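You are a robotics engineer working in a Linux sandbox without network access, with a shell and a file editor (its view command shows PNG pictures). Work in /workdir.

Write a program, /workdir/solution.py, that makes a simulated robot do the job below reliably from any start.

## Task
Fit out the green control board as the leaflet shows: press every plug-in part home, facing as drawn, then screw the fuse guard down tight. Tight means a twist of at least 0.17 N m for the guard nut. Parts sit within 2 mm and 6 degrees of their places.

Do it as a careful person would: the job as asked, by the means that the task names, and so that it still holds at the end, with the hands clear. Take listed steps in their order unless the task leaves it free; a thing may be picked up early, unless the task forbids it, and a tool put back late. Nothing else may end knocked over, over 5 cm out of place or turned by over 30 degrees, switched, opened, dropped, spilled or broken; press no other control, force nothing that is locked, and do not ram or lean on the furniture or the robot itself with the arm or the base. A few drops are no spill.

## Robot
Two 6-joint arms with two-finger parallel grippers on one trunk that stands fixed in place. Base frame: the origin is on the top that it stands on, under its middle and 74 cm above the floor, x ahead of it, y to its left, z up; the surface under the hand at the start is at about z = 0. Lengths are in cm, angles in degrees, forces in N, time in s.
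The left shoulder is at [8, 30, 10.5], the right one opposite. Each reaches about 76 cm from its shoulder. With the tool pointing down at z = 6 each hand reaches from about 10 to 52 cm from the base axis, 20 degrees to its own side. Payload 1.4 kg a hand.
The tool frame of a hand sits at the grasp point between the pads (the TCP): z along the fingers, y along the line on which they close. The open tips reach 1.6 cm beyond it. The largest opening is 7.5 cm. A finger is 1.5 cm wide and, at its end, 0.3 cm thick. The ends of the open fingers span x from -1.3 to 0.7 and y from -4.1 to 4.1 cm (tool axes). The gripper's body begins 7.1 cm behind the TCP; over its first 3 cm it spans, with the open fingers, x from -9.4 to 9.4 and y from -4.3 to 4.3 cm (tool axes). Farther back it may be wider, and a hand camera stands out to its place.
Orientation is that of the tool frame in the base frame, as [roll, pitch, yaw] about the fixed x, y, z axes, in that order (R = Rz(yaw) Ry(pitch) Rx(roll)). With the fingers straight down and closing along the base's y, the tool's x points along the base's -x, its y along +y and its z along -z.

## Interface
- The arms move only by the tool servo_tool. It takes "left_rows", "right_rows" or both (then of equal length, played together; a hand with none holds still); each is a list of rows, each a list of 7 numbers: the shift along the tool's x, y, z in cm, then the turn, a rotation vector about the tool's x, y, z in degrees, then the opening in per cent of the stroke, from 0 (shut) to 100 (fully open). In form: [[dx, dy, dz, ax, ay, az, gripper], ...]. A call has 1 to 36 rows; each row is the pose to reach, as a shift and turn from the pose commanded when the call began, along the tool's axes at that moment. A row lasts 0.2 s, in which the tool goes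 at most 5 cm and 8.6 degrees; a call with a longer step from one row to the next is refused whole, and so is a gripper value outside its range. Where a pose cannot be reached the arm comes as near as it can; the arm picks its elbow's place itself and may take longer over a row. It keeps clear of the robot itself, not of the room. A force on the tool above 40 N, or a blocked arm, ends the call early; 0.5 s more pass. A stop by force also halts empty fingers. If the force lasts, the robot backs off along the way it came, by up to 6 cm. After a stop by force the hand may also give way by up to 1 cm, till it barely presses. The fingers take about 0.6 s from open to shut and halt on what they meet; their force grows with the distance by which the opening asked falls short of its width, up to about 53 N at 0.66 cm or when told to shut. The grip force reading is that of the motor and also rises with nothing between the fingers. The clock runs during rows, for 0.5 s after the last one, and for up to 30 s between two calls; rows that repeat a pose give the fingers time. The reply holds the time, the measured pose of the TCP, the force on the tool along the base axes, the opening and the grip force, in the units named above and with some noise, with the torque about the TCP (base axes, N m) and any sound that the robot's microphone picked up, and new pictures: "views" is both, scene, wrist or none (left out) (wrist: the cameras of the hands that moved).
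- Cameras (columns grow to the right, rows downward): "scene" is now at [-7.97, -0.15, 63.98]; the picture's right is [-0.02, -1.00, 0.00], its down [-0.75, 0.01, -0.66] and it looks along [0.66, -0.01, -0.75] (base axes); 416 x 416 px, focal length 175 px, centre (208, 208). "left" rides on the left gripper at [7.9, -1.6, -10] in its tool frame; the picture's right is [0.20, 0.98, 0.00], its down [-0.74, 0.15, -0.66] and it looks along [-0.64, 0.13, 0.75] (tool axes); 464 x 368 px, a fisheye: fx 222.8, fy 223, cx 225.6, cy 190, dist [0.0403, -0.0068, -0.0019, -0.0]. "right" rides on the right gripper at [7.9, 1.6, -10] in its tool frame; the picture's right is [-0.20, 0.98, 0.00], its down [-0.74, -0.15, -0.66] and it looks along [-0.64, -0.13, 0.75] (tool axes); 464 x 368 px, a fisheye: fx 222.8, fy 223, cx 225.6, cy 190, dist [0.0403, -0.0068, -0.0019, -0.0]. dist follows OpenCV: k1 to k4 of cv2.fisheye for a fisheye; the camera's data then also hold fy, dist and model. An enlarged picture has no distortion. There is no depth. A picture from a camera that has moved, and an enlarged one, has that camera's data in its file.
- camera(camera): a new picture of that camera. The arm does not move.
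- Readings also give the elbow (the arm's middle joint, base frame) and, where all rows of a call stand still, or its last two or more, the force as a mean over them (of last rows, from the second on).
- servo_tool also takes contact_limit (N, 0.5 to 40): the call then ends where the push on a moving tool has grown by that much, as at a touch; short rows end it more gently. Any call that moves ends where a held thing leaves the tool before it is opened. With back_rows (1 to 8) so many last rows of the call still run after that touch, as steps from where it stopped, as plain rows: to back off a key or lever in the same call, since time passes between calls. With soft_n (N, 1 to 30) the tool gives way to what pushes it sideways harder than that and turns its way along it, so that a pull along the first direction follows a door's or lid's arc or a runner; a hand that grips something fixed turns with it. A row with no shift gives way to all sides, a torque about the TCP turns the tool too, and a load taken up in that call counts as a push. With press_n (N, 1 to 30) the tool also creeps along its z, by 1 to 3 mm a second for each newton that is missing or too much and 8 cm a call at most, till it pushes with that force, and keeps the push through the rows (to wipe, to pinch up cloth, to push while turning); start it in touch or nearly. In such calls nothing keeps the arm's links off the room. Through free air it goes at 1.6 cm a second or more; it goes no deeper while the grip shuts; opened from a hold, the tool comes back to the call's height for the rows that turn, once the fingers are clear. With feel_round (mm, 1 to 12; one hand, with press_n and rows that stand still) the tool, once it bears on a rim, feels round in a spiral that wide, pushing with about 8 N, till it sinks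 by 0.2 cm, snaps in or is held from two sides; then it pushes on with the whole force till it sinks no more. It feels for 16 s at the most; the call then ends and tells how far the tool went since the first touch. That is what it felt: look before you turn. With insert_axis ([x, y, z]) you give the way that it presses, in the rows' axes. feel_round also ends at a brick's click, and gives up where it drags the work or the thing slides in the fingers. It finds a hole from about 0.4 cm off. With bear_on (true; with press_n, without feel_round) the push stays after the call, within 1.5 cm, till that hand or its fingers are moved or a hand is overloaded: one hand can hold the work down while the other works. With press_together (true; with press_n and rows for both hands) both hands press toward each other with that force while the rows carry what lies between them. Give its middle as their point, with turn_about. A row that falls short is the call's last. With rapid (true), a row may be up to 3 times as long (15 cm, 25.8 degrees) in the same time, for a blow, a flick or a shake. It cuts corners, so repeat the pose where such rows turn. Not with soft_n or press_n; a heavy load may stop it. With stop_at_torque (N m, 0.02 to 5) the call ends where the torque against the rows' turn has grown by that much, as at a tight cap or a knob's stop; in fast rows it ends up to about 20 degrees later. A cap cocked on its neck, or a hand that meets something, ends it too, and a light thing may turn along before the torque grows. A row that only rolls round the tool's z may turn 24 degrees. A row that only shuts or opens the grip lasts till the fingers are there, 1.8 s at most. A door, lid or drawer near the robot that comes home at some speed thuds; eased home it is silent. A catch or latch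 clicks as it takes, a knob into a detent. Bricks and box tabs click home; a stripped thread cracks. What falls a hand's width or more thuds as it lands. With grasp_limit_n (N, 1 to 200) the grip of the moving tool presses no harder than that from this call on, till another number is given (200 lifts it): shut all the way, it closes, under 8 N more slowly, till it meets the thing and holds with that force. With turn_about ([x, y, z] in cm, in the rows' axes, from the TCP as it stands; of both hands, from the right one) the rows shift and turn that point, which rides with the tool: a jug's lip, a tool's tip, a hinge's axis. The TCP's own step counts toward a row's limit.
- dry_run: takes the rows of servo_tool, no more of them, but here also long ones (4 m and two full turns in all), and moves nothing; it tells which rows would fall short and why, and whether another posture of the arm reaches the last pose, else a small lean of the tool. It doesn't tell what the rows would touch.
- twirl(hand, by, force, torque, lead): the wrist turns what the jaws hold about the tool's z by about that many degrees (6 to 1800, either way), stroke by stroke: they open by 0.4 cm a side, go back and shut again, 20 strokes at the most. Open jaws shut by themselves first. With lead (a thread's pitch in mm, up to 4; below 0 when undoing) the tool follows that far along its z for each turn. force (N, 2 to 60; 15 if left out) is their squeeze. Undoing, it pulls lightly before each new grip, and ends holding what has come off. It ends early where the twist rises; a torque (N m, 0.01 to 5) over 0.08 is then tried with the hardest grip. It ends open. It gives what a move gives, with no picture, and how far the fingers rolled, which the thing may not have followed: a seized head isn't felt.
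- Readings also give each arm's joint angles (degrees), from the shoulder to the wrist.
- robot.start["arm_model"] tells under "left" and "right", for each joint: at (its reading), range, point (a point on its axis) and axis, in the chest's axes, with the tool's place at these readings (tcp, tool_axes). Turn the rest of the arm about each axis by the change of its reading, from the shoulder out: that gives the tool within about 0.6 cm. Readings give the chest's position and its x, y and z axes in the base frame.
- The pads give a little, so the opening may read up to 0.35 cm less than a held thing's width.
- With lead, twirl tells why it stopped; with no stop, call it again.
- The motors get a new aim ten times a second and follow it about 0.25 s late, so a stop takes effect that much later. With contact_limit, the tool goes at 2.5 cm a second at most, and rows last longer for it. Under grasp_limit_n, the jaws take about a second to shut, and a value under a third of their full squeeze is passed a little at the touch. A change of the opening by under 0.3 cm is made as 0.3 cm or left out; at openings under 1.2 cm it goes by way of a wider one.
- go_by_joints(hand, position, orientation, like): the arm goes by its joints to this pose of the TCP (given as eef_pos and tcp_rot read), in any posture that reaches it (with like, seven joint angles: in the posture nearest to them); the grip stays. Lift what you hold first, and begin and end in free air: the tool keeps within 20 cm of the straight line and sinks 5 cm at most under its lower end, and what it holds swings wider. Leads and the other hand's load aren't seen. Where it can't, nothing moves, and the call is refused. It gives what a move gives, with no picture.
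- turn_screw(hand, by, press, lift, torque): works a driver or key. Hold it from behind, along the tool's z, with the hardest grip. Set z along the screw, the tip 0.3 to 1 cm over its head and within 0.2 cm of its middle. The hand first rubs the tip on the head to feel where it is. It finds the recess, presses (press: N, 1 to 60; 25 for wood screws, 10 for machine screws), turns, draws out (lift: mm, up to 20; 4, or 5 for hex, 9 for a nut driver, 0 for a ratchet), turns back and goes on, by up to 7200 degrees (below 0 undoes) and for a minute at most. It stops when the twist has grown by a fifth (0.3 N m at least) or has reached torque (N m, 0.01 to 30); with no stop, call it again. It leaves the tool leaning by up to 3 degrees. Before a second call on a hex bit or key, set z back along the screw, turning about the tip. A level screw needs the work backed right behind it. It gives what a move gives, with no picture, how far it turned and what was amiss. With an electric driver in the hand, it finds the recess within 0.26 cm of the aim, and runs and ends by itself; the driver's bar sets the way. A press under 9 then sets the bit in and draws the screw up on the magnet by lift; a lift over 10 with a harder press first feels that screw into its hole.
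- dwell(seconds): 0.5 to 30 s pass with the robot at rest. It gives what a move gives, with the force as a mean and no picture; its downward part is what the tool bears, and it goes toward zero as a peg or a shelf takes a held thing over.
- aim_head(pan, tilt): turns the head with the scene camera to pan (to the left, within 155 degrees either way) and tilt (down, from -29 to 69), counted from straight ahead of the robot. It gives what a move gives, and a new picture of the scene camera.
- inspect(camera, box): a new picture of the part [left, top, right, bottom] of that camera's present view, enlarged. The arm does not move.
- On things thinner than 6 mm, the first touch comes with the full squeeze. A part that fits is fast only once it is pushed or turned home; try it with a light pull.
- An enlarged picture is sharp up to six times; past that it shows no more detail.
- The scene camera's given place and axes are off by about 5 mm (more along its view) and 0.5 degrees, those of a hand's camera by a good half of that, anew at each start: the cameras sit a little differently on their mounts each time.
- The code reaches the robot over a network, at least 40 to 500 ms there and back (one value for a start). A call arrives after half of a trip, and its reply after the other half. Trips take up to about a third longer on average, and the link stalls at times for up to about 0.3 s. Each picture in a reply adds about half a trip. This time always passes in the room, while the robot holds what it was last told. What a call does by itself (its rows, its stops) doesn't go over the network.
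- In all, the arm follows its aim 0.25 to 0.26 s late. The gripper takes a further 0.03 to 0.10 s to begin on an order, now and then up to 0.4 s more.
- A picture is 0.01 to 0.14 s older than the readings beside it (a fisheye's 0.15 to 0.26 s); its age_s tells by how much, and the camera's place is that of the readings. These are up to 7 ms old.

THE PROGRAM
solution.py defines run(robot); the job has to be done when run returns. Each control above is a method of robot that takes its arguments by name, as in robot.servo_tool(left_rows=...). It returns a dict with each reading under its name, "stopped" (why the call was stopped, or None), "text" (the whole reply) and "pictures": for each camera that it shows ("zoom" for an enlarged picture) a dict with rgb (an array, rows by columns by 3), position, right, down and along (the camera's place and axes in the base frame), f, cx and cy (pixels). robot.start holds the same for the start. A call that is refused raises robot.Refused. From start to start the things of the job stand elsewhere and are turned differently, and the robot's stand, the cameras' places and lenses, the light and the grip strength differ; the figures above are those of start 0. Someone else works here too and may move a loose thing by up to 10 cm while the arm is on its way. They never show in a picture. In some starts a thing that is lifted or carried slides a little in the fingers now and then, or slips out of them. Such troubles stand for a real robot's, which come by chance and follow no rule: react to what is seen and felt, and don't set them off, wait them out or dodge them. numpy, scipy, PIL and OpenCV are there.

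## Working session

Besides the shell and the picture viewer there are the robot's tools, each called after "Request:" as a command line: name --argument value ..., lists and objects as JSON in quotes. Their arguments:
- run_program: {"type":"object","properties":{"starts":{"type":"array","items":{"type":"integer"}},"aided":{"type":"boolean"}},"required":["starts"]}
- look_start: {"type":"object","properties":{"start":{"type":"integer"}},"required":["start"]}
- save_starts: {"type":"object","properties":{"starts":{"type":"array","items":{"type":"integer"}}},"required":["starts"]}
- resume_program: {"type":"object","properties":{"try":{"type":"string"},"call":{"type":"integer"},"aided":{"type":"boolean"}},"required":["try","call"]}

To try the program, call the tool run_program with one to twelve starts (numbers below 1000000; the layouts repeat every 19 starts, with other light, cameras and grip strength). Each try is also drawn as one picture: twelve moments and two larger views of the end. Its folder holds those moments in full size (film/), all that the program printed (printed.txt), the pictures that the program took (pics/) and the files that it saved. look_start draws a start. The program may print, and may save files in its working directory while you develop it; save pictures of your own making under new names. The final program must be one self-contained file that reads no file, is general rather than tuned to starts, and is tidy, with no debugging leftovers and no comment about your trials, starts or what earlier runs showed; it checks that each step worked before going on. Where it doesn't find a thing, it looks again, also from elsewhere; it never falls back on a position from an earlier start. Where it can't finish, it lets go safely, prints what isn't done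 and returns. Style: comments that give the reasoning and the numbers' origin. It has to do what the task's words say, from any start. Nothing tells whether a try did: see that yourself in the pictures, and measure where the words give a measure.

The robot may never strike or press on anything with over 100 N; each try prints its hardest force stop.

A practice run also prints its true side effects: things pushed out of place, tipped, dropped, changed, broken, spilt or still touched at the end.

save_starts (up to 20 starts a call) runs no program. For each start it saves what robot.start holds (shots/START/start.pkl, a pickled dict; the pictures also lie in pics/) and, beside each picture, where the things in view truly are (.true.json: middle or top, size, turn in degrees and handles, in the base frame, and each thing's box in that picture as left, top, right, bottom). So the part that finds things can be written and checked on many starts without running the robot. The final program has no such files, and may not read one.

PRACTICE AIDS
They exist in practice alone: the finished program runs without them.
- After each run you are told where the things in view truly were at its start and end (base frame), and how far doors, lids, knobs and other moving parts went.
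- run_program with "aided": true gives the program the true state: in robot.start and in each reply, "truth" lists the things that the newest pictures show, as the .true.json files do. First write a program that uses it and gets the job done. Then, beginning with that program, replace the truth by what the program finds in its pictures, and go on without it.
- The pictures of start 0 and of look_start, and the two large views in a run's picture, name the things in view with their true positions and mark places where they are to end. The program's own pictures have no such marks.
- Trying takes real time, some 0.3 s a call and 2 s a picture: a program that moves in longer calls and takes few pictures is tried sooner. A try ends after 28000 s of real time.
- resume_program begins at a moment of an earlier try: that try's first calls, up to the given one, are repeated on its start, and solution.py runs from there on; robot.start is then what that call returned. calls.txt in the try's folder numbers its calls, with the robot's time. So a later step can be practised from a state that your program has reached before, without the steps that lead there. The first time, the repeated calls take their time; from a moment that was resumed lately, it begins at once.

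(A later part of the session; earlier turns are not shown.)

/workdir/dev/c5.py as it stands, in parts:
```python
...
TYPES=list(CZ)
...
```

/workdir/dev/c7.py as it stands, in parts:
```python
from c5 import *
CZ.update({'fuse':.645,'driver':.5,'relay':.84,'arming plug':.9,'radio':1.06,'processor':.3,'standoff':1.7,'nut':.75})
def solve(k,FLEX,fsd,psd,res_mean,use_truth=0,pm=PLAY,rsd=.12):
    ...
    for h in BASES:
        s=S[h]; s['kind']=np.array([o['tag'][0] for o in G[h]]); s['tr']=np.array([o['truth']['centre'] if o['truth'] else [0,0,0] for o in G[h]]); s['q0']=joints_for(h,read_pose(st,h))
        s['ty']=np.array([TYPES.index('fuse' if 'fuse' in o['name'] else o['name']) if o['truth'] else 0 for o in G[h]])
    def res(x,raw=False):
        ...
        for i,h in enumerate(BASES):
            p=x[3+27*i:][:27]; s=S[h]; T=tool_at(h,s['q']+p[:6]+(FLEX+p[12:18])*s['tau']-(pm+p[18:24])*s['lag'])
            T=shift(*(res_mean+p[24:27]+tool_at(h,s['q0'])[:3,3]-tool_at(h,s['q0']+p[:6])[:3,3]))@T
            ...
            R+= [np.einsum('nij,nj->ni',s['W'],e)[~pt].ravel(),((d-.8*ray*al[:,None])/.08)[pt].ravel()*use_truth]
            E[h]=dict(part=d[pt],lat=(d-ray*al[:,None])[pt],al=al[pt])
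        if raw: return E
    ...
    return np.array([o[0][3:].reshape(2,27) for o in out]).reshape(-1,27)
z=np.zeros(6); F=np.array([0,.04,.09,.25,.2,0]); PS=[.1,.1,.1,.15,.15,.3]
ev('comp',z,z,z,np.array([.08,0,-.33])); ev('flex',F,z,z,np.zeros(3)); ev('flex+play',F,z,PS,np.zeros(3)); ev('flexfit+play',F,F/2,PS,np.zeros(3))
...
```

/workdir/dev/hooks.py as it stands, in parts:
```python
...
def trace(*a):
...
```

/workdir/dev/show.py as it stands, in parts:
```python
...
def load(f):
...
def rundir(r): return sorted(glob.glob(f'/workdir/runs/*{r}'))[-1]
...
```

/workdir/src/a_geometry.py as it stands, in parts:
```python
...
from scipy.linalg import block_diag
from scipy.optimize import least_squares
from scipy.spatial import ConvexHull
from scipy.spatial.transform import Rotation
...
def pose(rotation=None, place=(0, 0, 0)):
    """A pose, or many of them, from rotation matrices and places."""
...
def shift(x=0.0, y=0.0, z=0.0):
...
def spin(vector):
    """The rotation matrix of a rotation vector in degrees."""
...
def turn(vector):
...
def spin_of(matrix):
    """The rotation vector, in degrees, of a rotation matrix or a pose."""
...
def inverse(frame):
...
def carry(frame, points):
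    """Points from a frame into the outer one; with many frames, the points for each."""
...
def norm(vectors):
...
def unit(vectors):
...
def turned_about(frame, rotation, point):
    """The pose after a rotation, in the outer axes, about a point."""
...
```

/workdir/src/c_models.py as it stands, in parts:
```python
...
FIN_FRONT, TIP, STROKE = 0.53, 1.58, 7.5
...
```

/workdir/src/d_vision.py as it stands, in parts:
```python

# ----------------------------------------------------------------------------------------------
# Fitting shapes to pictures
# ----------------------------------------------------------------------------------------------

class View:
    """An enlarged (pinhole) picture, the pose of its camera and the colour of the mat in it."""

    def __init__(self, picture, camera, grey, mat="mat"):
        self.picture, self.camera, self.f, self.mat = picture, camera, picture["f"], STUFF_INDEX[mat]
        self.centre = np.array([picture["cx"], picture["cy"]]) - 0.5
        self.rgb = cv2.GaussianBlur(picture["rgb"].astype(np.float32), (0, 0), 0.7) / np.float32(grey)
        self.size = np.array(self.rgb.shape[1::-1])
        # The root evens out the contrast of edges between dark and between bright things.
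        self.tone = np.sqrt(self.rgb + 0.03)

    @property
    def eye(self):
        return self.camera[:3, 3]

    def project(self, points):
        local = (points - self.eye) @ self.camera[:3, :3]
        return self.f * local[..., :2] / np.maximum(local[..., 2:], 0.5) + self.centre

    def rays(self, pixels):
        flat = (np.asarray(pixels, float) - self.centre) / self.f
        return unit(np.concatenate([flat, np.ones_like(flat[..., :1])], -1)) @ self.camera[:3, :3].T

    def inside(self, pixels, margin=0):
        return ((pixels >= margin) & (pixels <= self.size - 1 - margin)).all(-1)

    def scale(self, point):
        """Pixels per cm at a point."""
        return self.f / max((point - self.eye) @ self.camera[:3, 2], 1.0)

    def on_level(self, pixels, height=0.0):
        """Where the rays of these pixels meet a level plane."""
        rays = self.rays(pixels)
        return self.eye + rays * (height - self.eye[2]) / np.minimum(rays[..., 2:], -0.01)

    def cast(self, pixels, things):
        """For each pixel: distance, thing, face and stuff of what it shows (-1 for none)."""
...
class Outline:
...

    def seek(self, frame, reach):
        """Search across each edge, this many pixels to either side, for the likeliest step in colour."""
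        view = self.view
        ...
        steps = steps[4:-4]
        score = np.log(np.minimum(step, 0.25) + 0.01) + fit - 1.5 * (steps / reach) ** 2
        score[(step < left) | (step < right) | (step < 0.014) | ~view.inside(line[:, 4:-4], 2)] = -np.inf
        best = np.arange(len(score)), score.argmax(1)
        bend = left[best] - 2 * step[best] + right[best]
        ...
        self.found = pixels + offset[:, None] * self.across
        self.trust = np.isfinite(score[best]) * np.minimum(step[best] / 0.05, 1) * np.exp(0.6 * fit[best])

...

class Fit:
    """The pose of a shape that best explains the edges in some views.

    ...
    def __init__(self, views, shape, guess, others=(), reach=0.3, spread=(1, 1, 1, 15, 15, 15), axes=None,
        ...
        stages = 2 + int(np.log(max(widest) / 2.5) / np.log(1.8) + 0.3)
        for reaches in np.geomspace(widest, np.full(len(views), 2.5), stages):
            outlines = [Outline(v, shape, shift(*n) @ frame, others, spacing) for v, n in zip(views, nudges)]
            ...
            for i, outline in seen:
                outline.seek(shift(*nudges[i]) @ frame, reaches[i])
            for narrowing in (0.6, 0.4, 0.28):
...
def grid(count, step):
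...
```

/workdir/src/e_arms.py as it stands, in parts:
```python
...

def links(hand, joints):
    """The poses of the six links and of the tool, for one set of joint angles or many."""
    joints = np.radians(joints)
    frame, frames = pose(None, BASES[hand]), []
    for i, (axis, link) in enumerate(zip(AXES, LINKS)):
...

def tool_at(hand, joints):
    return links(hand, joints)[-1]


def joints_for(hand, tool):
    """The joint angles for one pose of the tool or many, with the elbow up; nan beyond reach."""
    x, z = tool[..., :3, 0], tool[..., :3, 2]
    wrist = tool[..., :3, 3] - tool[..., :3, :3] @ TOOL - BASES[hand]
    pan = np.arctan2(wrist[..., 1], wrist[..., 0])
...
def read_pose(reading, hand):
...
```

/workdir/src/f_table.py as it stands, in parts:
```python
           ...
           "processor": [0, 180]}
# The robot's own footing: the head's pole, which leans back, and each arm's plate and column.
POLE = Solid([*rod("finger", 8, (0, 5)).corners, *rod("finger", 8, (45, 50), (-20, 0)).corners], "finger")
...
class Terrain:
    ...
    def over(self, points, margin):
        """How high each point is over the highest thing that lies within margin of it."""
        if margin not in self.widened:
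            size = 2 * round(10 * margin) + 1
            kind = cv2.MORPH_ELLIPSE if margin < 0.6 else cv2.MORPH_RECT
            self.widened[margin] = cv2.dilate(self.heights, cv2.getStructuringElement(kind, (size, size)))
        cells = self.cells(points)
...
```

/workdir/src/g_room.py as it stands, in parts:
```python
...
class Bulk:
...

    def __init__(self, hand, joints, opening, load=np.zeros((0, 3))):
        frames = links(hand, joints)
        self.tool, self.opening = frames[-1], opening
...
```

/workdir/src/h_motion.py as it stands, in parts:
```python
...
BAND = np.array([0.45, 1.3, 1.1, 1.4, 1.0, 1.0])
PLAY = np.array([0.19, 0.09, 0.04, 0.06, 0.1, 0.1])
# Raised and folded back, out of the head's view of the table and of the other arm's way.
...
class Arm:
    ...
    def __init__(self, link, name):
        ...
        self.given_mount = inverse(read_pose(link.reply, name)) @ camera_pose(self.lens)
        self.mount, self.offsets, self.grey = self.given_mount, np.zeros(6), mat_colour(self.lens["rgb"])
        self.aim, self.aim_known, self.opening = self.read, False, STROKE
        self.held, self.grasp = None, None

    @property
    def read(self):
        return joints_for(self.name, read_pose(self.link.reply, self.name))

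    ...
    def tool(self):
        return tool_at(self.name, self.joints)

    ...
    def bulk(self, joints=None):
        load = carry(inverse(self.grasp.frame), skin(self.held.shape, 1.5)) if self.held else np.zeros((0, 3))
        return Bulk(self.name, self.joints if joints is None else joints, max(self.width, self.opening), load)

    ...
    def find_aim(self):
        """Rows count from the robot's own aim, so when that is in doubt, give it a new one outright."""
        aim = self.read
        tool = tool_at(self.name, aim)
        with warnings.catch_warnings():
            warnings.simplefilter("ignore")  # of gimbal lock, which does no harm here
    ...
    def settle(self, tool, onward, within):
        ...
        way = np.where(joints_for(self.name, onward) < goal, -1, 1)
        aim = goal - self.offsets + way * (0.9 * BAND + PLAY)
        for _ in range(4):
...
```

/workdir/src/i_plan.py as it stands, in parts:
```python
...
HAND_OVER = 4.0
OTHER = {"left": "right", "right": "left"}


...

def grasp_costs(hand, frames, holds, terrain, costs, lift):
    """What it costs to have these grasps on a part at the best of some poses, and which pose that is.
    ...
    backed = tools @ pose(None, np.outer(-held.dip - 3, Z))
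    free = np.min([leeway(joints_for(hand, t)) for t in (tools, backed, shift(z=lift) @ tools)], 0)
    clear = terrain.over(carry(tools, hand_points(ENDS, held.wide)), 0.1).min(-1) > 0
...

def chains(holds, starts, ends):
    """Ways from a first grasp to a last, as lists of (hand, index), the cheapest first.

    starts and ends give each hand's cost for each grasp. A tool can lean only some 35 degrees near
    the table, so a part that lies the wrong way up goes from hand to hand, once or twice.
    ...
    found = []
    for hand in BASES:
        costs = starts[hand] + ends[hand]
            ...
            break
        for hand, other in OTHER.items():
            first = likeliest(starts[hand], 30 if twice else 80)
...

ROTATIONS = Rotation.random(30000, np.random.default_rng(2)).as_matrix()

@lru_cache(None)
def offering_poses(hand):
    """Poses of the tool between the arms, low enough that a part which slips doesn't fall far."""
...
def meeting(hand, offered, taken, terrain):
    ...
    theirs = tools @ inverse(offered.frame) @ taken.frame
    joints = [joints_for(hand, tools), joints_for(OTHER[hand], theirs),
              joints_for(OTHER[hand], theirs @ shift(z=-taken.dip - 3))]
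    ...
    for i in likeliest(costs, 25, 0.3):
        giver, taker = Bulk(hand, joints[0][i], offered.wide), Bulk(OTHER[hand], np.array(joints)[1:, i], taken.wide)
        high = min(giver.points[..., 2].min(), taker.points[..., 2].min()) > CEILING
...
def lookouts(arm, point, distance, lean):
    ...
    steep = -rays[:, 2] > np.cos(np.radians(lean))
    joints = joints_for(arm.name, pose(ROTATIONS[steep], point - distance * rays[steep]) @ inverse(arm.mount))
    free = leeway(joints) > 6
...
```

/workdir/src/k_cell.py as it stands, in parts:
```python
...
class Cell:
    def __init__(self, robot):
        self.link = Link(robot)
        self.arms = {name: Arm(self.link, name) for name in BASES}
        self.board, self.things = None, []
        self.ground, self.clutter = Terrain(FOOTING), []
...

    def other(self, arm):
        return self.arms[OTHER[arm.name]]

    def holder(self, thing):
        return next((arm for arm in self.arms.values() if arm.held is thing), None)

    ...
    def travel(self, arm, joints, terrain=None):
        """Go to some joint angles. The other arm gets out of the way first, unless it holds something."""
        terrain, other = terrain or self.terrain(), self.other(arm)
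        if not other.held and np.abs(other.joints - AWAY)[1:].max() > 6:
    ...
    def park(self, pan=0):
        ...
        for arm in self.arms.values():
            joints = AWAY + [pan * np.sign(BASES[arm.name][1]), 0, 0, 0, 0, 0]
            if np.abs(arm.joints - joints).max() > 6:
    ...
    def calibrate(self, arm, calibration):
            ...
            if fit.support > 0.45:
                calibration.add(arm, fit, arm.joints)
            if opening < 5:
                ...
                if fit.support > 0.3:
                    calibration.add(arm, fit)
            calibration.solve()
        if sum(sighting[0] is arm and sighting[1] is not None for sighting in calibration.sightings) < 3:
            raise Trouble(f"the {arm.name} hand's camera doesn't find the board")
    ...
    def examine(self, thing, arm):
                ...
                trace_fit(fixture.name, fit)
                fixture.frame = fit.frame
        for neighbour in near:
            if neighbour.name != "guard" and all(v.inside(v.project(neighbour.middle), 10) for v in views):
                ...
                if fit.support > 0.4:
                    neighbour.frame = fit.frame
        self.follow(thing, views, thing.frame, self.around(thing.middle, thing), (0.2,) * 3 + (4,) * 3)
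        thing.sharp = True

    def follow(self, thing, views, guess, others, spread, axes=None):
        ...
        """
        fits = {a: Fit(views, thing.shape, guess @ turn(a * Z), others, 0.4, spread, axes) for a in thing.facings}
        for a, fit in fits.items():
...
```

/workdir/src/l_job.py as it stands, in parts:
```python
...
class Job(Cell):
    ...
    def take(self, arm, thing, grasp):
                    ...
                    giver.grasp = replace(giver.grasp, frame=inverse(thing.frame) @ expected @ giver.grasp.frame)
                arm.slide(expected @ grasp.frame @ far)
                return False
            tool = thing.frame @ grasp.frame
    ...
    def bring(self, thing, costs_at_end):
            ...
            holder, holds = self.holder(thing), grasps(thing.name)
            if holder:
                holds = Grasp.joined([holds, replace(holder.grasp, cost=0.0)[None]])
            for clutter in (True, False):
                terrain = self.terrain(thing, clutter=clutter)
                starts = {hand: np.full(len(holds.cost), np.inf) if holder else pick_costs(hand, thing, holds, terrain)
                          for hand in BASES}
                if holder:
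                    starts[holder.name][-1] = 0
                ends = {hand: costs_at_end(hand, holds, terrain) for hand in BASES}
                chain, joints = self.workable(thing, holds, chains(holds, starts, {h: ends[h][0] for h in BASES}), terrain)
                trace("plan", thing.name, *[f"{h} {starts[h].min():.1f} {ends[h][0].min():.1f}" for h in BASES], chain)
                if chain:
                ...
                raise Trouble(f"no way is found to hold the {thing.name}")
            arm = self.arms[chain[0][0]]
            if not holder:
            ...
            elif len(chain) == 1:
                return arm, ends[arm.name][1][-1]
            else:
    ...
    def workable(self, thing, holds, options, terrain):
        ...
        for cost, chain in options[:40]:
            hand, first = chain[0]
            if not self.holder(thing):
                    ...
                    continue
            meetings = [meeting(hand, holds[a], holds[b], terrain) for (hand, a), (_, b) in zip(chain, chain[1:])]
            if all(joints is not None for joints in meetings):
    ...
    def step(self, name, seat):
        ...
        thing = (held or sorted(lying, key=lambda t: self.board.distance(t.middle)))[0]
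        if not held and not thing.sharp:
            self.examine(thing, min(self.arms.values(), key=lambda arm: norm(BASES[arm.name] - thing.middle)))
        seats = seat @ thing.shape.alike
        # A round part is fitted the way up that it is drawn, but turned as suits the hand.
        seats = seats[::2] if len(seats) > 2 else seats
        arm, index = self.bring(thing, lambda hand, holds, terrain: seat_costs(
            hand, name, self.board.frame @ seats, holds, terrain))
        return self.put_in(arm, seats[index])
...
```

```bash
cd /workdir && python - <<'E'
import re
def sub(f,*pairs):
    s=open('src/'+f).read()
    for a,b in pairs:
        assert a in s,(f,a); s=s.replace(a,b)
    open('src/'+f,'w').write(s)
sub('e_arms.py',('def links(hand, joints)','def links(base, joints)'),('pose(None, BASES[hand])','pose(None, base)'),
 ('def tool_at(hand, joints):\n    return links(hand, joints)[-1]','def tool_at(base, joints):\n    return links(base, joints)[-1]'),('def joints_for(hand, tool)','def joints_for(base, tool)'),('TOOL - BASES[hand]','TOOL - base'))
sub('g_room.py',('def __init__(self, hand, joints, opening','def __init__(self, base, joints, opening'),('links(hand, joints)','links(base, joints)'))
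s=open('src/h_motion.py').read()
s=s.replace('tool_at(self.name, ','self.tool_at(').replace('joints_for(self.name, ','self.joints_for(').replace('Bulk(self.name,','Bulk(self.base,')
open('src/h_motion.py','w').write(s)
sub('h_motion.py',('PLAY = np.array([0.19, 0.09, 0.04, 0.06, 0.1, 0.1])','PLAY = np.array([0.17, 0.09, 0.06, 0.15, 0.18, 0.35])'),
('''        self.mount, self.offsets, self.grey = self.given_mount, np.zeros(6), mat_colour(self.lens["rgb"])
        self.aim, self.aim_known, self.opening = self.read, False, STROKE
        self.held, self.grasp = None, None
''','''        self.base, self.mount, self.offsets, self.gear_play = BASES[name], self.given_mount, np.zeros(6), PLAY
        self.home, self.grey = self.read, mat_colour(self.lens["rgb"])
        self.aim, self.aim_known, self.opening = self.read, False, STROKE
        self.other, self.held, self.grasp = None, None, None

    def tool_at(self, joints):
        return tool_at(self.base, joints)

    def joints_for(self, tool):
        return joints_for(self.base, tool)
'''),
('return self.joints_for(read_pose(self.link.reply, self.name))','return joints_for(BASES[self.name], read_pose(self.link.reply, self.name))'),
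('''    @property
    def joints(self):
        read = self.read
        return read + self.offsets - PLAY * np.clip((self.aim - read) / (0.85 * BAND), -1, 1)
''','''    @property
    def pull(self):
        """From -1 to 1 for each joint: to which side of its play the motor has drawn it."""
        return np.clip((self.aim - self.read) / (0.85 * BAND), -1, 1)

    @property
    def joints(self):
        return self.read + self.offsets - self.gear_play * self.pull
'''),
('''        aim = self.read
        tool = self.tool_at(aim)
''','''        aim, tool = self.read, read_pose(self.link.reply, self.name)
'''),('0.9 * BAND + PLAY','0.9 * BAND + self.gear_play'))
s=open('src/i_plan.py').read()
s=s.replace('OTHER = {"left": "right", "right": "left"}\n','')
s=re.sub(r'def (grasp_costs|pick_costs|seat_costs|offering_poses|meeting)\(hand',r'def \1(arm',s)
s=s.replace('grasp_costs(hand,','grasp_costs(arm,').replace('joints_for(hand, ','arm.joints_for(').replace('joints_for(OTHER[hand], ','arm.other.joints_for(').replace('joints_for(arm.name, ','arm.joints_for(')
s=s.replace('offering_poses(hand)','offering_poses(arm)').replace('Bulk(hand,','Bulk(arm.base,').replace('Bulk(OTHER[hand],','Bulk(arm.other.base,')
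a=s.index('def chains'); b=s.index('ROTATIONS =')
c=s[a:b].replace('for hand in BASES','for arm in starts').replace('for hand, other in OTHER.items()','for arm in starts').replace('[hand]','[arm]').replace('(hand, ','(arm, ').replace('[other]','[arm.other]').replace('(other, ','(arm.other, ').replace("each hand's","each arm's")
s=s[:a]+c+s[b:]
open('src/i_plan.py','w').write(s)
open('src/j_calibration.py','w').write('''

# ----------------------------------------------------------------------------------------------
# Calibration
# ----------------------------------------------------------------------------------------------

class Calibration:
    """Each joint reads up to 4 degrees off, and each camera sits a few millimetres off its given place.

    Pictures of the board from many postures, and of the fingers, tell both, and where the board is.
    """

    # How far each unknown may be off. The board lies flat, so only its x, y and yaw are unknown.
    BOARD_SPREAD = [3, 3, 3]
    ARM_SPREAD = [0.6, 0.8, 0.9, 2, 2, 2.5,  # joint offsets
                  0.1, 0.1, 0.1, 0.15, 0.15, 0.3,  # gear play
                  0.3, 0.3, 0.3, 0.3, 0.3, 0.3,  # the camera's mount
                  0.12, 0.12, 0.12]  # the hand's place at the start
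    # At the start the hand is where it is read, whatever the joints' offsets, but for this sag.
    SAG = np.array([0.08, 0, -0.33])

    def __init__(self, arms, board):
        self.sightings, self.board, self.first_guess = {arm: [] for arm in arms}, board, board.frame
        self.spread = np.array(self.BOARD_SPREAD + self.ARM_SPREAD * len(arms))
        self.values = np.zeros(len(self.spread))

    def add(self, arm, fit):
        """A fit, just made, of the board or of the hand's own fingers."""
        floor = np.diag([0.04] * 3 + [0.12] * 3) ** 2
        weights = np.linalg.inv(np.linalg.cholesky(4 * fit.covariance + floor))
        seen = inverse(fit.views[0].camera) @ fit.frame
        self.sightings[arm].append((arm.read, arm.pull, fit.shape is self.board.shape, seen, fit.frame, fit.pivot, weights))

    def count(self, arm):
        return sum(of_board for _, _, of_board, *_ in self.sightings[arm])

    def unpack(self, values):
        arms = {}
        for arm, own in zip(self.sightings, values[3:].reshape(len(self.sightings), -1)):
            offsets, play, shifted, turned, place = np.split(own, [6, 12, 15, 18])
            read, true = tool_at(BASES[arm.name], np.array([arm.home, arm.home + offsets]))[:, :3, 3]
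            arms[arm] = (BASES[arm.name] + read - true + self.SAG + place, offsets, PLAY + play,
                         arm.given_mount @ pose(spin(turned), shifted))
        return shift(*values[:2]) @ self.first_guess @ turn(values[2] * Z), arms

    def misses(self, values):
        board, arms = self.unpack(values)
        misses = [values / self.spread]
        for arm, (base, offsets, play, mount) in arms.items():
            if self.sightings[arm]:
                read, pull, of_board, seen, frame, pivot, weights = map(np.array, zip(*self.sightings[arm]))
                tool = tool_at(base, read + offsets - play * pull)
                thing = np.where(of_board[:, None, None], board, tool)
                error = frame @ inverse(thing) @ tool @ mount @ seen @ inverse(frame)
                error = np.c_[carry(error, pivot[:, None])[:, 0] - pivot, spin_of(error)]
                misses.append((weights @ error[..., None]).ravel())
        return np.concatenate(misses)

    def solve(self):
        """Gauss-Newton steps, in which a sighting that is far off counts for less."""
        for _ in range(3):
            misses = self.misses(self.values)
            slopes = np.array([self.misses(self.values + 1e-3 * d) - misses for d in np.eye(len(self.values))]) / 1e-3
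            weighted = slopes / np.hypot(1, misses / 2.5)
            self.values = self.values - np.linalg.solve(weighted @ slopes.T, weighted @ misses)
        self.board.frame, arms = self.unpack(self.values)
        for arm, errors in arms.items():
            arm.base, arm.offsets, arm.gear_play, arm.mount = errors
        trace("calibration", np.sqrt((self.misses(self.values)[len(self.values):] ** 2).mean()), self.values[:3], *[a.offsets for a in arms])
''')
sub('a_geometry.py',('from scipy.optimize import least_squares\n',''))
s=open('src/k_cell.py').read()
s=s.replace('self.arms.values()','self.arms').replace('self.other(arm)','arm.other').replace('list(self.arms)','self.arms')
open('src/k_cell.py','w').write(s)
sub('k_cell.py',('''        self.arms = {name: Arm(self.link, name) for name in BASES}
''','''        self.arms = left, right = [Arm(self.link, name) for name in BASES]
        left.other, right.other = right, left
'''),('''    def other(self, arm):
        return self.arms[OTHER[arm.name]]

''',''),('calibration.add(arm, fit, arm.joints)','calibration.add(arm, fit)'),('sum(sighting[0] is arm and sighting[1] is not None for sighting in calibration.sightings) < 3','calibration.count(arm) < 3'),('BASES[arm.name][1]','arm.base[1]'))
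sub('d_vision.py',('''    def seek(self, frame, reach):
        """Search across each edge, this many pixels to either side, for the likeliest step in colour."""''','''    def seek(self, frame, reach, vote=False):
        """Search across each edge, this many pixels to either side, for the likeliest step in colour.

        With vote, the steps first agree on one shift of the whole outline, which keeps an edge from
        settling on a gleam or shadow that happens to be near.
        """'''),
('''        score = np.log(np.minimum(step, 0.25) + 0.01) + fit - 1.5 * (steps / reach) ** 2
        score[(step < left) | (step < right) | (step < 0.014) | ~view.inside(line[:, 4:-4], 2)] = -np.inf
''','''        peak = (step >= left) & (step >= right) & (step >= 0.014) & view.inside(line[:, 4:-4], 2)
        trust = peak * np.minimum(step / 0.05, 1) * np.exp(0.6 * fit)
        away = steps / reach
        if vote:
            votes = cv2.dilate(np.float32(trust * np.sqrt(np.minimum(step, 0.25))), np.ones((1, 2 * int(reach / 8) + 1)))
            shifts = grid(17, int(reach) / 8).reshape(-1, 2)
            shifts = shifts[norm(shifts) <= int(reach)]
            columns = np.rint(self.across @ shifts.T).astype(int) + int(reach)
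            tally = self.weight @ np.take_along_axis(cv2.blur(votes, (2 * int(reach / 12) + 1, 1)), columns, 1)
            agreed = shifts[(tally * (1 - 0.15 * (norm(shifts) / reach) ** 2)).argmax()]
            away = 2 * (steps - (self.across @ agreed)[:, None]) / reach
        score = np.where(peak, np.log(np.minimum(step, 0.25) + 0.01) + fit - 1.5 * away ** 2, -np.inf)
'''),('self.trust = np.isfinite(score[best]) * np.minimum(step[best] / 0.05, 1) * np.exp(0.6 * fit[best])','self.trust = trust[best]'),
('''        for reaches in np.geomspace(widest, np.full(len(views), 2.5), stages):''','''        for stage, reaches in enumerate(np.geomspace(widest, np.full(len(views), 2.5), stages)):'''),
('outline.seek(shift(*nudges[i]) @ frame, reaches[i])','outline.seek(shift(*nudges[i]) @ frame, reaches[i], VOTE[0] and stage == 0 and reaches[i] > 5)'),
('class Fit:','VOTE=[1]\nclass Fit:'))
E
cd dev; cat > f5.py <<'E'
from show import *
rng=np.random.default_rng(0)
D=[load(f) for k in(0,2,5,12) for f in sorted(glob.glob(rundir(f'014_start{k}')+'/d/*part*'))]
A={(o['k'],o['n']):0 for o in []}
C=pickle.load(open('../tmp/c4_0.pkl','rb'))+pickle.load(open('../tmp/c4_5.pkl','rb')); C=[o for o in C if o['tag'][0]=='p']; V=[(v,d) for d in D for v in d['views']]
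cases=[(v,d,o['frame']) for (v,d),o in zip(V,C) if o['support']>.6][::2]
for off,reach in((.3,.4),(.3,.7),(.55,.7)):
  for vote in(0,1):
    VOTE[0]=vote; rng=np.random.default_rng(0); ok=[]; t=time.time()
    for v,d,fr in cases:
        m=carry(fr,d['shape'].middle); g=shift(*off*unit(np.cross(rng.normal(size=3),m-v.eye)))@turned_about(fr,spin(rng.normal(size=3)*1.5),m)
        F=Fit([v],d['shape'],g,d['others'],reach,(.3,.3,.3,2,2,2)); R=Fit([v],d['shape'],fr,d['others'],.1,(.3,.3,.3,2,2,2)); ok.append(norm(carry(F.frame,d['shape'].middle)-carry(R.frame,d['shape'].middle)))
    ok=np.array(ok); print(off,reach,vote,len(ok),(ok<.2).mean().round(2),(ok<.4).mean().round(2),'%.1f s'%(time.time()-t))
E
python f5.py
```

```text
0.3 0.4 0 55 0.96 1.0 1.4 s
0.3 0.4 1 55 0.96 1.0 1.5 s
0.3 0.7 0 55 0.98 1.0 1.6 s
0.3 0.7 1 55 0.98 1.0 1.7 s
0.55 0.7 0 55 0.85 0.93 1.5 s
0.55 0.7 1 55 0.95 0.96 1.6 s
```

```bash
cd /workdir && cat > dev/ed.py <<'E'
def sub(f,*pairs):
    s=open('/workdir/src/'+f).read()
    for a,b in pairs:
        assert a in s,(f,a); s=s.replace(a,b)
    open('/workdir/src/'+f,'w').write(s)
def between(f,a,b,new):
    """replace from the start of marker a up to (not including) marker b"""
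    s=open('/workdir/src/'+f).read(); i=s.index(a); j=s.index(b,i+1) if b else len(s); open('/workdir/src/'+f,'w').write(s[:i]+new+s[j:])
E
cd dev; python - <<'E'
from ed import *
sub('d_vision.py',('VOTE=[1]\n',''),('VOTE[0] and ',''))
sub('l_job.py',('self.arms.values()','self.arms'),('self.other(arm)','arm.other'),('joints_for(arm.name, ','arm.joints_for('),('BASES[arm.name]','arm.base'),
('''                starts = {hand: np.full(len(holds.cost), np.inf) if holder else pick_costs(hand, thing, holds, terrain)
                          for hand in BASES}''','''                starts = {arm: np.full(len(holds.cost), np.inf) if holder else pick_costs(arm, thing, holds, terrain)
                          for arm in self.arms}'''),('starts[holder.name]','starts[holder]'),
('ends = {hand: costs_at_end(hand, holds, terrain) for hand in BASES}','ends = {arm: costs_at_end(arm, holds, terrain) for arm in self.arms}'),
('{h: ends[h][0] for h in BASES}','{a: ends[a][0] for a in ends}'),('{h} {starts[h].min():.1f} {ends[h][0].min():.1f}" for h in BASES], chain)','{h.name} {starts[h].min():.1f} {ends[h][0].min():.1f}" for h in ends])'),
('self.arms[chain[0][0]]','chain[0][0]'),('ends[arm.name]','ends[arm]'),('hand, first = chain[0]','arm, first = chain[0]'),('joints_for(hand, ','arm.joints_for('),('Bulk(hand,','Bulk(arm.base,'),
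('meeting(hand, holds[a], holds[b], terrain) for (hand, a)','meeting(giver, holds[a], holds[b], terrain) for (giver, a)'),('f"{h} w','f"{h.name} w'),
('''lambda hand, holds, terrain: seat_costs(
            hand,''','''lambda arm, holds, terrain: seat_costs(
            arm,'''),
('''        if not held and not thing.sharp:
            self.examine(thing, min(self.arms, key=lambda arm: norm(arm.base - thing.middle)))
''',''),
('''            if holder:
                holds = Grasp.joined([holds, replace(holder.grasp, cost=0.0)[None]])
''','''            if holder:
                holds = Grasp.joined([holds, replace(holder.grasp, cost=0.0)[None]])
            elif not thing.sharp:
                self.examine(thing, min(self.arms, key=lambda arm: norm(arm.base - thing.middle)))
'''),
('''                arm.slide(expected @ grasp.frame @ far)
''','''                thing.sharp = False
                arm.slide(expected @ grasp.frame @ far)
'''))
sub('k_cell.py',('others, 0.4, spread, axes) for a','others, 0.7, spread, axes) for a'),
('''                fixture.frame = fit.frame
''','''                fixture.frame = shift(z=-fit.pivot[2] + carry(inverse(fit.frame), fit.pivot)[2]) @ fit.frame
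'''),
('''                    neighbour.frame = fit.frame
''','''                    neighbour.frame = fit.frame
                    self.rest(neighbour)
'''),
('''        thing.sharp = True
''','''        self.rest(thing)
        thing.sharp = True

    def rest(self, thing):
        """A part neither floats nor sinks in, which is surer than the height that the pictures give."""
        firm = Terrain([t.model for t in self.lying() if t is not thing and not t.loose])
        points = carry(thing.frame, skin(thing.shape))
        sunk, afloat = -firm.over(points, -0.3).min(), firm.over(points, 0.2).min()
        trace("rest", thing.name, sunk, afloat)
        thing.frame = shift(z=sunk if 0 < sunk < 0.7 else -afloat if 0 < afloat < 0.6 else 0) @ thing.frame
'''))
sub('f_table.py',('''        """How high each point is over the highest thing that lies within margin of it."""''','''        """How high each point is over the highest thing within margin of it; below 0, over the lowest."""'''),
('size = 2 * round(10 * margin) + 1','size = 2 * round(10 * abs(margin)) + 1'),
('''            self.widened[margin] = cv2.dilate(self.heights, cv2.getStructuringElement(kind, (size, size)))''','''            widen = cv2.dilate if margin > 0 else cv2.erode
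            self.widened[margin] = widen(self.heights, cv2.getStructuringElement(kind, (size, size)))'''))
E
cat >> hooks.py <<'E'
_look=Arm.look
def _lk(self,point,half):
    v=_look(self,point,half); v.picture=dict(v.picture,hand=self.name,aim=self.aim.copy(),read=self.read,given=self.given_mount,width=self.width,force=self.force,tool=self.tool); return v
Arm.look=_lk
E
cat > c8.py <<'E'
import re
s=open('c7.py').read().split('z=np.zeros(6)')[0].replace("E[h]=dict(","E[h]=dict(ty=s['ty'][pt],dist=norm(s['tr']-C[:,:3,3])[pt],")
s=s.replace('tool_at(h,','tool_at(BASES[h],').replace('joints_for(h,','joints_for(BASES[h],')
import c5
_l=c5.links; _j=c5.joints_for
c5.links=lambda h,q:_l(c5.BASES[h],q); c5.joints_for=lambda h,t:_j(c5.BASES[h],t)
exec(s.replace('from c5 import *','from c5 import *\njoints_for=_j'))
F=np.array([0,.04,.04,.25,.2,0]); R=[]
for k in(0,2,5,12):
    x,c,E=solve(k,F,F,[.1,.1,.1,.15,.15,.3],np.zeros(3),1)
    for e in E.values(): R+=list(zip(e['ty'],100*e['al']/e['dist']))
R=np.array(R)
for i,t in enumerate(TYPES): r=R[R[:,0]==i,1]; print(t,len(r),np.percentile(r,[25,50,75]).round(1))
E
python c8.py; cd ..; python dev/build.py 800 tmp/x1.py
```

```text
fuse 27 [-0.9  0.5  0.8]
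driver 22 [-0.3  0.4  0.8]
relay 20 [-0.   0.4  1.4]
arming plug 6 [-0.3  0.7  1.2]
radio 8 [-1.2 -0.4 -0.2]
processor 11 [-1.8 -1.  -0.6]
standoff 5 [-0.4 -0.3  0.5]
nut 6 [1.8 2.9 3. ]
2207 lines
```

Request:
run_program --starts '[0,8,2,12]'

```text
start 0: the program ran to its end; ended at 335 s after 234 calls; force stops 0; side effects: none; picture: runs/015_start0/film.png
truly, at the start (base frame, cm): white standoff middle [26.8, -15.4, 2.3], turned -126.0 degrees; white standoff middle [22.6, -35.7, 1.7], turned 45.0 degrees; fuse guard middle [36.6, -30.4, 2.3], turned -90.0 degrees; yellow fuse middle [51.9, 21.3, 0.5], turned 101.0 degrees; green fuse middle [41.6, 41.1, 0.5], turned 111.0 degrees; orange fuse middle [48.4, -11.3, 0.5], turned -171.0 degrees; blue fuse middle [43.6, 9.9, 0.5], turned 146.0 degrees; driver module middle [48.0, 30.3, 1.3], turned -1.0 degrees; driver module middle [25.8, 38.4, 1.4], turned -159.0 degrees; driver module middle [50.7, 29.2, 1.4], turned -169.0 degrees; cube relay middle [27.7, 35.3, 1.8], turned 89.0 degrees; cube relay middle [48.7, 12.1, 1.7], turned 96.0 degrees; processor module middle [19.2, 11.9, 1.1], turned 144.0 degrees; radio module middle [42.3, 0.7, 1.1], turned -52.0 degrees; arming plug middle [51.0, -1.1, 0.7], turned 114.0 degrees; guard nut middle [44.3, -23.0, 0.8], turned -16.0 degrees
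truly, at the end (base frame, cm): fuse guard middle [36.6, -30.4, 2.3], turned -90.0 degrees; green fuse middle [41.6, 41.1, 0.5], turned 111.0 degrees; orange fuse middle [48.4, -11.3, 0.5], turned -171.0 degrees; blue fuse middle [43.6, 9.9, 0.5], turned 146.0 degrees; driver module middle [48.0, 30.3, 1.3], turned -1.0 degrees; driver module middle [25.8, 38.4, 1.4], turned -159.0 degrees; driver module middle [50.7, 29.2, 1.4], turned -169.0 degrees; cube relay middle [27.7, 35.3, 1.8], turned 89.0 degrees; cube relay middle [48.7, 12.1, 1.7], turned 96.0 degrees; processor module middle [19.2, 11.9, 1.1], turned 144.0 degrees; radio module middle [42.3, 0.7, 1.1], turned -52.0 degrees; arming plug middle [51.0, -1.1, 0.7], turned 114.0 degrees; guard nut middle [21.4, -40.7, 0.8], turned 24.0 degrees
not done: yellow fuse

start 8: the program ran to its end; ended at 158 s after 117 calls; force stops 0; side effects: cb fuse20 is still touched; picture: runs/015_start8/film.png
truly, at the start (base frame, cm): white standoff middle [19.4, -39.1, 1.7], turned -117.0 degrees; fuse guard middle [31.6, -35.4, 2.3], turned -90.0 degrees; yellow fuse middle [43.7, 19.9, 0.5], turned 17.0 degrees; green fuse middle [41.0, 29.3, 1.0], turned 70.0 degrees; orange fuse middle [46.4, 12.8, 0.5], turned 100.0 degrees; blue fuse middle [27.3, 6.4, 1.0], turned -90.0 degrees; driver module middle [42.5, 3.9, 1.4], turned -112.0 degrees; driver module middle [15.8, 24.7, 1.4], turned 16.0 degrees; driver module middle [18.8, 6.6, 1.4], turned -176.0 degrees; cube relay middle [19.2, -6.0, 3.1], turned 103.0 degrees; cube relay middle [33.2, 2.4, 3.1], turned -5.0 degrees; processor module middle [16.3, 7.9, 1.1], turned -113.0 degrees; radio module middle [37.0, 14.1, 2.2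], turned 177.0 degrees; arming plug middle [31.0, 19.2, 2.3], turned 83.0 degrees; guard nut middle [25.9, -22.7, 0.8], turned -86.0 degrees; guard nut middle [23.6, -48.6, 0.8], turned 97.0 degrees
truly, at the end (base frame, cm): white standoff middle [18.1, -42.8, 1.7], turned 111.0 degrees; fuse guard middle [31.6, -35.4, 2.3], turned -90.0 degrees; yellow fuse middle [31.4, -2.9, 5.8], turned -91.0 degrees; green fuse middle [41.0, 29.3, 1.0], turned 70.0 degrees; orange fuse middle [46.4, 12.8, 0.5], turned 100.0 degrees; blue fuse middle [27.3, 6.4, 1.0], turned -90.0 degrees; driver module middle [42.5, 3.9, 1.4], turned -112.0 degrees; driver module middle [15.8, 24.7, 1.4], turned 16.0 degrees; driver module middle [18.8, 6.6, 1.4], turned -176.0 degrees; cube relay middle [19.2, -6.0, 3.1], turned 103.0 degrees; cube relay middle [33.2, 2.4, 3.1], turned -5.0 degrees; processor module middle [16.3, 7.9, 1.1], turned -113.0 degrees; radio module middle [37.0, 14.1, 2.2], turned 177.0 degrees; arming plug middle [31.0, 19.2, 2.3], turned 83.0 degrees; guard nut middle [23.6, -48.6, 0.8], turned 97.0 degrees; module board middle [30.5, 17.6, 1.1], turned -90.0 degrees
not done: yellow fuse

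start 2: the program ran to its end; ended at 192 s after 125 calls; force stops 0; side effects: cb fuse20 is still touched; picture: runs/015_start2/film.png
truly, at the start (base frame, cm): white standoff middle [41.9, -12.8, 1.7], turned -21.0 degrees; white standoff middle [39.9, -35.7, 1.7], turned -35.0 degrees; fuse guard middle [25.8, -49.7, 2.3], turned -110.0 degrees; yellow fuse middle [47.1, 18.1, 0.5], turned 20.0 degrees; green fuse middle [30.3, -4.0, 0.5], turned 67.0 degrees; orange fuse middle [39.9, -29.5, 0.5], turned -2.0 degrees; blue fuse middle [29.0, -11.8, 2.5], turned 102.0 degrees; driver module middle [41.5, -3.8, 1.4], turned 42.0 degrees; driver module middle [32.4, 21.2, 1.4], turned -146.0 degrees; driver module middle [37.4, -10.1, 1.0], turned -154.0 degrees; cube relay middle [39.8, 7.3, 3.0], turned -131.0 degrees; cube relay middle [13.9, 12.6, 1.7], turned 24.0 degrees; processor module middle [16.5, 19.3, 1.1], turned -90.0 degrees; radio module middle [42.7, -18.7, 1.1], turned 150.0 degrees; arming plug middle [15.7, -24.9, 0.7], turned -45.0 degrees; guard nut middle [36.2, -23.3, 0.8], turned 89.0 degrees
truly, at the end (base frame, cm): fuse guard middle [25.8, -49.7, 2.3], turned -110.0 degrees; yellow fuse middle [24.3, 9.2, 9.3], turned 73.0 degrees; green fuse middle [30.3, -4.0, 0.5], turned 67.0 degrees; orange fuse middle [39.9, -29.5, 0.5], turned -2.0 degrees; blue fuse middle [29.0, -11.8, 2.5], turned 102.0 degrees; driver module middle [41.5, -3.8, 1.4], turned 42.0 degrees; driver module middle [32.4, 21.2, 1.4], turned -146.0 degrees; driver module middle [37.4, -10.1, 1.0], turned -154.0 degrees; cube relay middle [39.8, 7.3, 3.0], turned -131.0 degrees; cube relay middle [13.9, 12.6, 1.7], turned 24.0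 degrees; processor module middle [16.5, 19.3, 1.1], turned -90.0 degrees; radio module middle [42.7, -18.7, 1.1], turned 150.0 degrees; arming plug middle [15.7, -24.9, 0.7], turned -45.0 degrees; guard nut middle [37.9, -43.9, 0.8], turned 142.0 degrees; module board middle [30.5, 7.7, 1.1], turned -90.0 degrees
not done: yellow fuse

start 12: the program ran to its end; ended at 242 s after 158 calls; force stops 0; side effects: cb fuse20 is still touched; picture: runs/015_start12/film.png
truly, at the start (base frame, cm): white standoff middle [43.3, -28.5, 1.7], turned -44.0 degrees; white standoff middle [41.7, -22.4, 1.7], turned -100.0 degrees; fuse guard middle [34.7, -52.7, 2.3], turned -91.0 degrees; yellow fuse middle [27.5, -10.5, 1.1], turned -85.0 degrees; green fuse middle [10.0, -12.1, 0.5], turned -71.0 degrees; orange fuse middle [22.6, -31.2, 1.4], turned 180.0 degrees; blue fuse middle [11.9, 3.3, 0.5], turned 147.0 degrees; driver module middle [35.6, 2.3, 2.5], turned 90.0 degrees; driver module middle [27.4, 3.2, 2.1], turned -16.0 degrees; driver module middle [44.9, -21.4, 1.4], turned -159.0 degrees; cube relay middle [20.4, -6.9, 1.7], turned -105.0 degrees; cube relay middle [28.8, 17.6, 1.7], turned 37.0 degrees; processor module middle [23.3, 13.8, 1.0], turned 2.0 degrees; radio module middle [20.6, -12.8, 1.2], turned -119.0 degrees; arming plug middle [48.5, 9.9, 0.7], turned -23.0 degrees; guard nut middle [20.3, -36.1, 0.8], turned -141.0 degrees
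truly, at the end (base frame, cm): white standoff middle [43.3, -28.5, 1.7], turned -44.0 degrees; white standoff middle [41.7, -22.4, 1.7], turned -100.0 degrees; fuse guard middle [34.7, -52.7, 2.3], turned -91.0 degrees; yellow fuse middle [23.3, -2.5, 10.3], turned 126.0 degrees; green fuse middle [10.0, -12.1, 0.5], turned -71.0 degrees; orange fuse middle [22.6, -31.2, 1.4], turned 180.0 degrees; blue fuse middle [11.9, 3.3, 0.5], turned 147.0 degrees; driver module middle [35.6, 2.3, 2.5], turned 90.0 degrees; driver module middle [44.9, -21.4, 1.4], turned -159.0 degrees; cube relay middle [20.4, -6.9, 1.7], turned -105.0 degrees; cube relay middle [28.8, 17.6, 1.7], turned 37.0 degrees; processor module middle [23.3, 13.8, 1.0], turned 2.0 degrees; radio module middle [20.6, -12.8, 1.2], turned -119.0 degrees; arming plug middle [48.5, 9.9, 0.7], turned -23.0 degrees; guard nut middle [20.3, -36.1, 0.8], turned -141.0 degrees; guard nut middle [46.2, -51.2, 0.8], turned 114.0 degrees
not done: yellow fuse
```

```bash
cd /workdir; for k in 8 2; do echo == $k; ./L 015_start$k | sed -n '/STEP/,$p' | cut -c1-170| head -70; done
```

```text
== 8
  85 c76 STEP yellow fuse 85.40
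  85 c76 go left 1 [  3.28  21.17  76.23  78.08 -17.31 -62.91]
 101 c78 go left 2 [-22.39  23.78  66.77  89.49  23.   -92.87]
 104 c81   #28 examine yellow fuse sup 0.80 merit 6.02
 104 c81   #29 rack sup 0.65
 104 c81 facings yellow fuse 6.35
 104 c81   #30 follow yellow fuse sup 0.79 merit 6.35
 104 c81 rest yellow fuse 0.32 -0.32
 104 c81 chain 6.55 left w 2.1 dip 1.2 z [0.9 0.5 0. ] right w 2.9 dip 1.8 z [ 0.  0. -1.]
 104 c81 plan yellow fuse left 2.0 0.7 right inf 0.5
 104 c81 go left 1 [-21.44   8.13  98.07  49.92  17.16 -34.5 ]
 107 c83 facings yellow fuse 8.05
 107 c83   #31 follow yellow fuse sup 0.69 merit 1.70
 107 c83 take [ 0.26  0.15 -0.39] 1.05
 110 c84 settle left [-0.01 -0.14 -0.  ] 0.13
 112 c85 settle left [-0.13  0.04 -0.11] 0.57
 114 c86 settle left [-0.05 -0.02  0.03] 0.19
 114 c87 facings yellow fuse 8.15
 114 c87   #32 follow yellow fuse sup 0.68 merit 0.11
 114 c87 take [ 0.03 -0.   -0.08] 0.11
 116 c88 arrived [-0.1  -0.03 -0.05] 0.34 [-0.2 -0.3  1.3]
 117 c89 shut 1.97 2.11
 119 c91 facings yellow fuse 6.59
 119 c91 again 0.45 -1.56 0.33 -0.78
 119 c91   #33 follow yellow fuse sup 0.45 merit -1.56
 119 c91 in hand [-0.07  0.02  0.04] [-0.78  0.1   1.38]
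 119 c91 chain 4.56 left w 2.1 dip 1.2 z [0.9 0.5 0. ] right w 2.9 dip 1.8 z [ 0.  0. -1.]
 119 c91 plan yellow fuse left 0.0 0.7 right inf 0.5
 119 c91 go left 2 [-75.89  -8.49 108.52  33.23  52.26 -71.8 ]
 123 c94 facings yellow fuse 5.63
 123 c94   #34 follow yellow fuse sup 0.67 merit -0.96
 123 c94 in hand [ 0.05  0.01 -0.02] [ 0.22 -1.35 -1.3 ]
 123 c94 go right 1 [ 10.31  -9.14 111.81  62.14  57.97  76.82]
 128 c97 facings yellow fuse 4.96
 128 c97 again 0.59 -0.67 0.41 -0.07
 128 c97   #35 follow yellow fuse sup 0.59 merit -0.67
 128 c97 take [-0.17 -0.21  0.33] 1.52
 130 c98 settle right [-0.01  0.14 -0.15] 0.98
 132 c99 settle right [-0.05 -0.04  0.06] 0.62
 132 c100 facings yellow fuse 4.32
 132 c100   #36 follow yellow fuse sup 0.67 merit -0.64
 132 c100 take [-0.08  0.07 -0.16] 0.51
 135 c101 settle right [ 0.04  0.1  -0.05] 0.89
 137 c102 settle right [ 0.   -0.04 -0.02] 0.26
 139 c103 arrived [-0.23 -0.07  0.15] 0.79 [ 0.5 -0.8  1.4]
 140 c104 shut 2.83 2.90
 144 c107 facings yellow fuse 6.45
 144 c107 again 0.55 2.13 0.38 2.21
 144 c107   #37 follow yellow fuse sup 0.55 merit 2.13
 144 c107 in hand [-0.02  0.06 -0.  ] [ 0.02 -1.91 -0.52]
 144 c107 chain 1.12 right w 2.9 dip 1.8 z [-0.  0. -1.]
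 144 c107 plan yellow fuse left inf 0.7 right 0.0 0.5
 144 c107 go left 1 [  0. -40.  85.  10.   0.   0.]
 147 c108 go right 2 [ 49.85  32.26  61.92  87.31  -1.2  -39.37]
 151 c111 facings yellow fuse 5.51
 151 c111 again 0.29 -0.95 0.25 1.11
 151 c111   #38 follow yellow fuse sup 0.29 merit -0.95
 151 c111 TROUBLE the yellow fuse isn't where it should be
 151 c111 STEP yellow fuse 151.10
 151 c111 chain 1.12 right w 2.9 dip 1.8 z [-0.  0. -1.]
 151 c111 plan yellow fuse left inf 0.7 right 0.0 0.5
 151 c111 go right 1 [ 49.85  32.26  61.92  87.31  -1.2  -39.37]
 153 c113 facings yellow fuse 4.49
 153 c113 again 0.29 -1.02 0.25 1.09
 153 c113   #39 follow yellow fuse sup 0.29 merit -1.02
 153 c113 TROUBLE the yellow fuse isn't where it should be
 153 c113 STEP yellow fuse 153.20
 153 c113 chain 1.12 right w 2.9 dip 1.8 z [-0.  0. -1.]
 153 c113 plan yellow fuse left inf 0.7 right 0.0 0.5
 153 c113 go right 1 [ 49.85  32.26  61.92  87.31  -1.2  -39.37]
== 2
  98 c78 STEP yellow fuse 98.50
  98 c78 go left 1 [ -3.71  25.52  69.58  77.56  -9.4  -66.51]
 120 c80 go left 2 [-26.6   32.47  57.39  91.72  29.15 -91.39]
 123 c83   #28 examine yellow fuse sup 0.79 merit 5.97
 123 c83 facings yellow fuse 5.95
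 123 c83   #29 follow yellow fuse sup 0.80 merit 5.95
 123 c83 rest yellow fuse 0.32 -0.32
 123 c83 chain 5.67 left w 2.9 dip 0.9 z [ 1.   0.  -0.3] right w 0.9 dip 0.9 z [ 0.  0. -1.]
 123 c83 plan yellow fuse left 1.1 2.1 right inf 0.6
 123 c83 go left 1 [-16.78  29.81  67.24  73.32   7.71 -34.85]
 126 c85 facings yellow fuse -1.64
 126 c85 again 0.03 -7.59 0.07 -1.73
 126 c85   #30 follow yellow fuse sup 0.07 merit -1.73
 126 c85 TROUBLE the yellow fuse isn't where it should be
 129 c86 go left 1 [  0. -40.  85.  10.   0.   0.]
 133 c98   #32 head sup 0.80
 133 c98 rack 0.85 [31.12  7.94 -0.33]
 133 c98 tray 0.62 [ 22.56 -48.64  -0.53]
 133 c98   #33 survey
 133 c98 survey board [ 26.8 -18.3   3. ] rack [30.9  7.9  1. ] tray [ 22.3 -48.2   1.2] guard [ 25.7 -49.5   2.3] radio [ 43.1 -18.7   0.8] arming plug [ 15.7 -24.5   0.
 133 c98 STEP yellow fuse 132.80
 133 c98 go left 1 [  6.8   29.53  65.26  82.45 -13.57 -68.86]
 152 c100 go left 2 [-17.9   25.18  68.17  80.99  27.58 -79.31]
 155 c103   #34 examine yellow fuse sup 0.78 merit 6.66
 155 c103 facings yellow fuse 6.60
 155 c103   #35 follow yellow fuse sup 0.78 merit 6.60
 155 c103 rest yellow fuse 0.41 -0.41
 155 c103 chain 5.73 left w 2.9 dip 0.9 z [-1.   0.  -0.3] right w 0.9 dip 0.9 z [ 0.  0. -1.]
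 155 c103 plan yellow fuse left 1.1 2.1 right inf 0.6
 155 c103 go left 1 [ -8.95  28.88  68.74  71.33   6.77 -26.1 ]
 158 c105 facings yellow fuse 12.87
 158 c105   #36 follow yellow fuse sup 0.82 merit 6.27
 158 c105 take [-0.07  0.03 -0.2 ] 1.62
 160 c106 settle left [ 0.06 -0.01  0.21] 0.53
 163 c107 settle left [ 0.12 -0.04 -0.03] 0.37
 165 c108 settle left [-0.23 -0.08 -0.24] 0.48
 167 c109 settle left [-0.01 -0.07 -0.05] 0.50
 167 c110 facings yellow fuse 17.33
 167 c110   #37 follow yellow fuse sup 0.77 merit 4.45
 167 c110 take [0.12 0.03 0.01] 0.63
 170 c111 settle left [-0.16 -0.22 -0.17] 0.45
 172 c112 settle left [ 0.01 -0.11 -0.11] 0.58
 174 c113 settle left [-0.12  0.11 -0.  ] 0.11
 176 c114 settle left [0.34 0.04 0.28] 0.56
 178 c115 arrived [ 0.03 -0.11 -0.19] 0.21 [-0.2 -0.3  0.6]
 180 c116 shut 2.81 2.90
 182 c118 facings yellow fuse 19.01
 182 c118   #38 follow yellow fuse sup 0.70 merit 1.69
 182 c118 in hand [-0.06 -0.04  0.15] [-0.26 -1.3  -0.91]
 182 c118 chain 4.62 left w 2.9 dip 0.9 z [-1.  -0.  -0.2] right w 0.9 dip 0.9 z [ 0.  0. -1.]
 182 c118 plan yellow fuse left 0.0 2.1 right inf 0.6
 182 c118 go left 2 [-20.32  -6.91 112.82  75.12 -31.98 -91.71]
 186 c121 facings yellow fuse 22.61
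 186 c121   #39 follow yellow fuse sup 0.69 merit 3.60
 186 c121 in hand [ 0.03 -0.01 -0.06] [0.45 0.23 0.2 ]
 186 c121 TROUBLE the right arm has no free way
 186 c121 STEP yellow fuse 185.70
 186 c121 chain 4.62 left w 2.9 dip 0.9 z [-1.   0.  -0.2] right w 0.9 dip 0.9 z [ 0.  0. -1.]
 186 c121 plan yellow fuse left 0.0 2.1 right inf 0.6
 186 c121 go left 1 [-20.32  -6.91 112.82  75.12 -31.98 -91.71]
 188 c123 facings yellow fuse 26.14
 188 c123   #40 follow yellow fuse sup 0.67 merit 3.53
 188 c123 in hand [ 0. -0. -0.] [0.25 0.05 0.16]
 188 c123 TROUBLE the right arm has no free way
 188 c123 STEP yellow fuse 188.50
 188 c123 chain 4.62 left w 2.9 dip 0.9 z [-1.   0.  -0.2] right w 0.9 dip 0.9 z [ 0.  0. -1.]
 188 c123 plan yellow fuse left 0.0 2.1 right inf 0.6
 188 c123 go left 1 [-20.32  -6.91 112.82  75.12 -31.98 -91.71]
 191 c125 facings yellow fuse 29.70
 191 c125   #41 follow yellow fuse sup 0.68 merit 3.56
```

```bash
cd /workdir/dev && python show.py 015_start8 31-38 x0.7 && cp ../tmp/a.png ../tmp/b.png && python show.py 015_start2 30 36-39 x0.7
```

```text
(no output)
```

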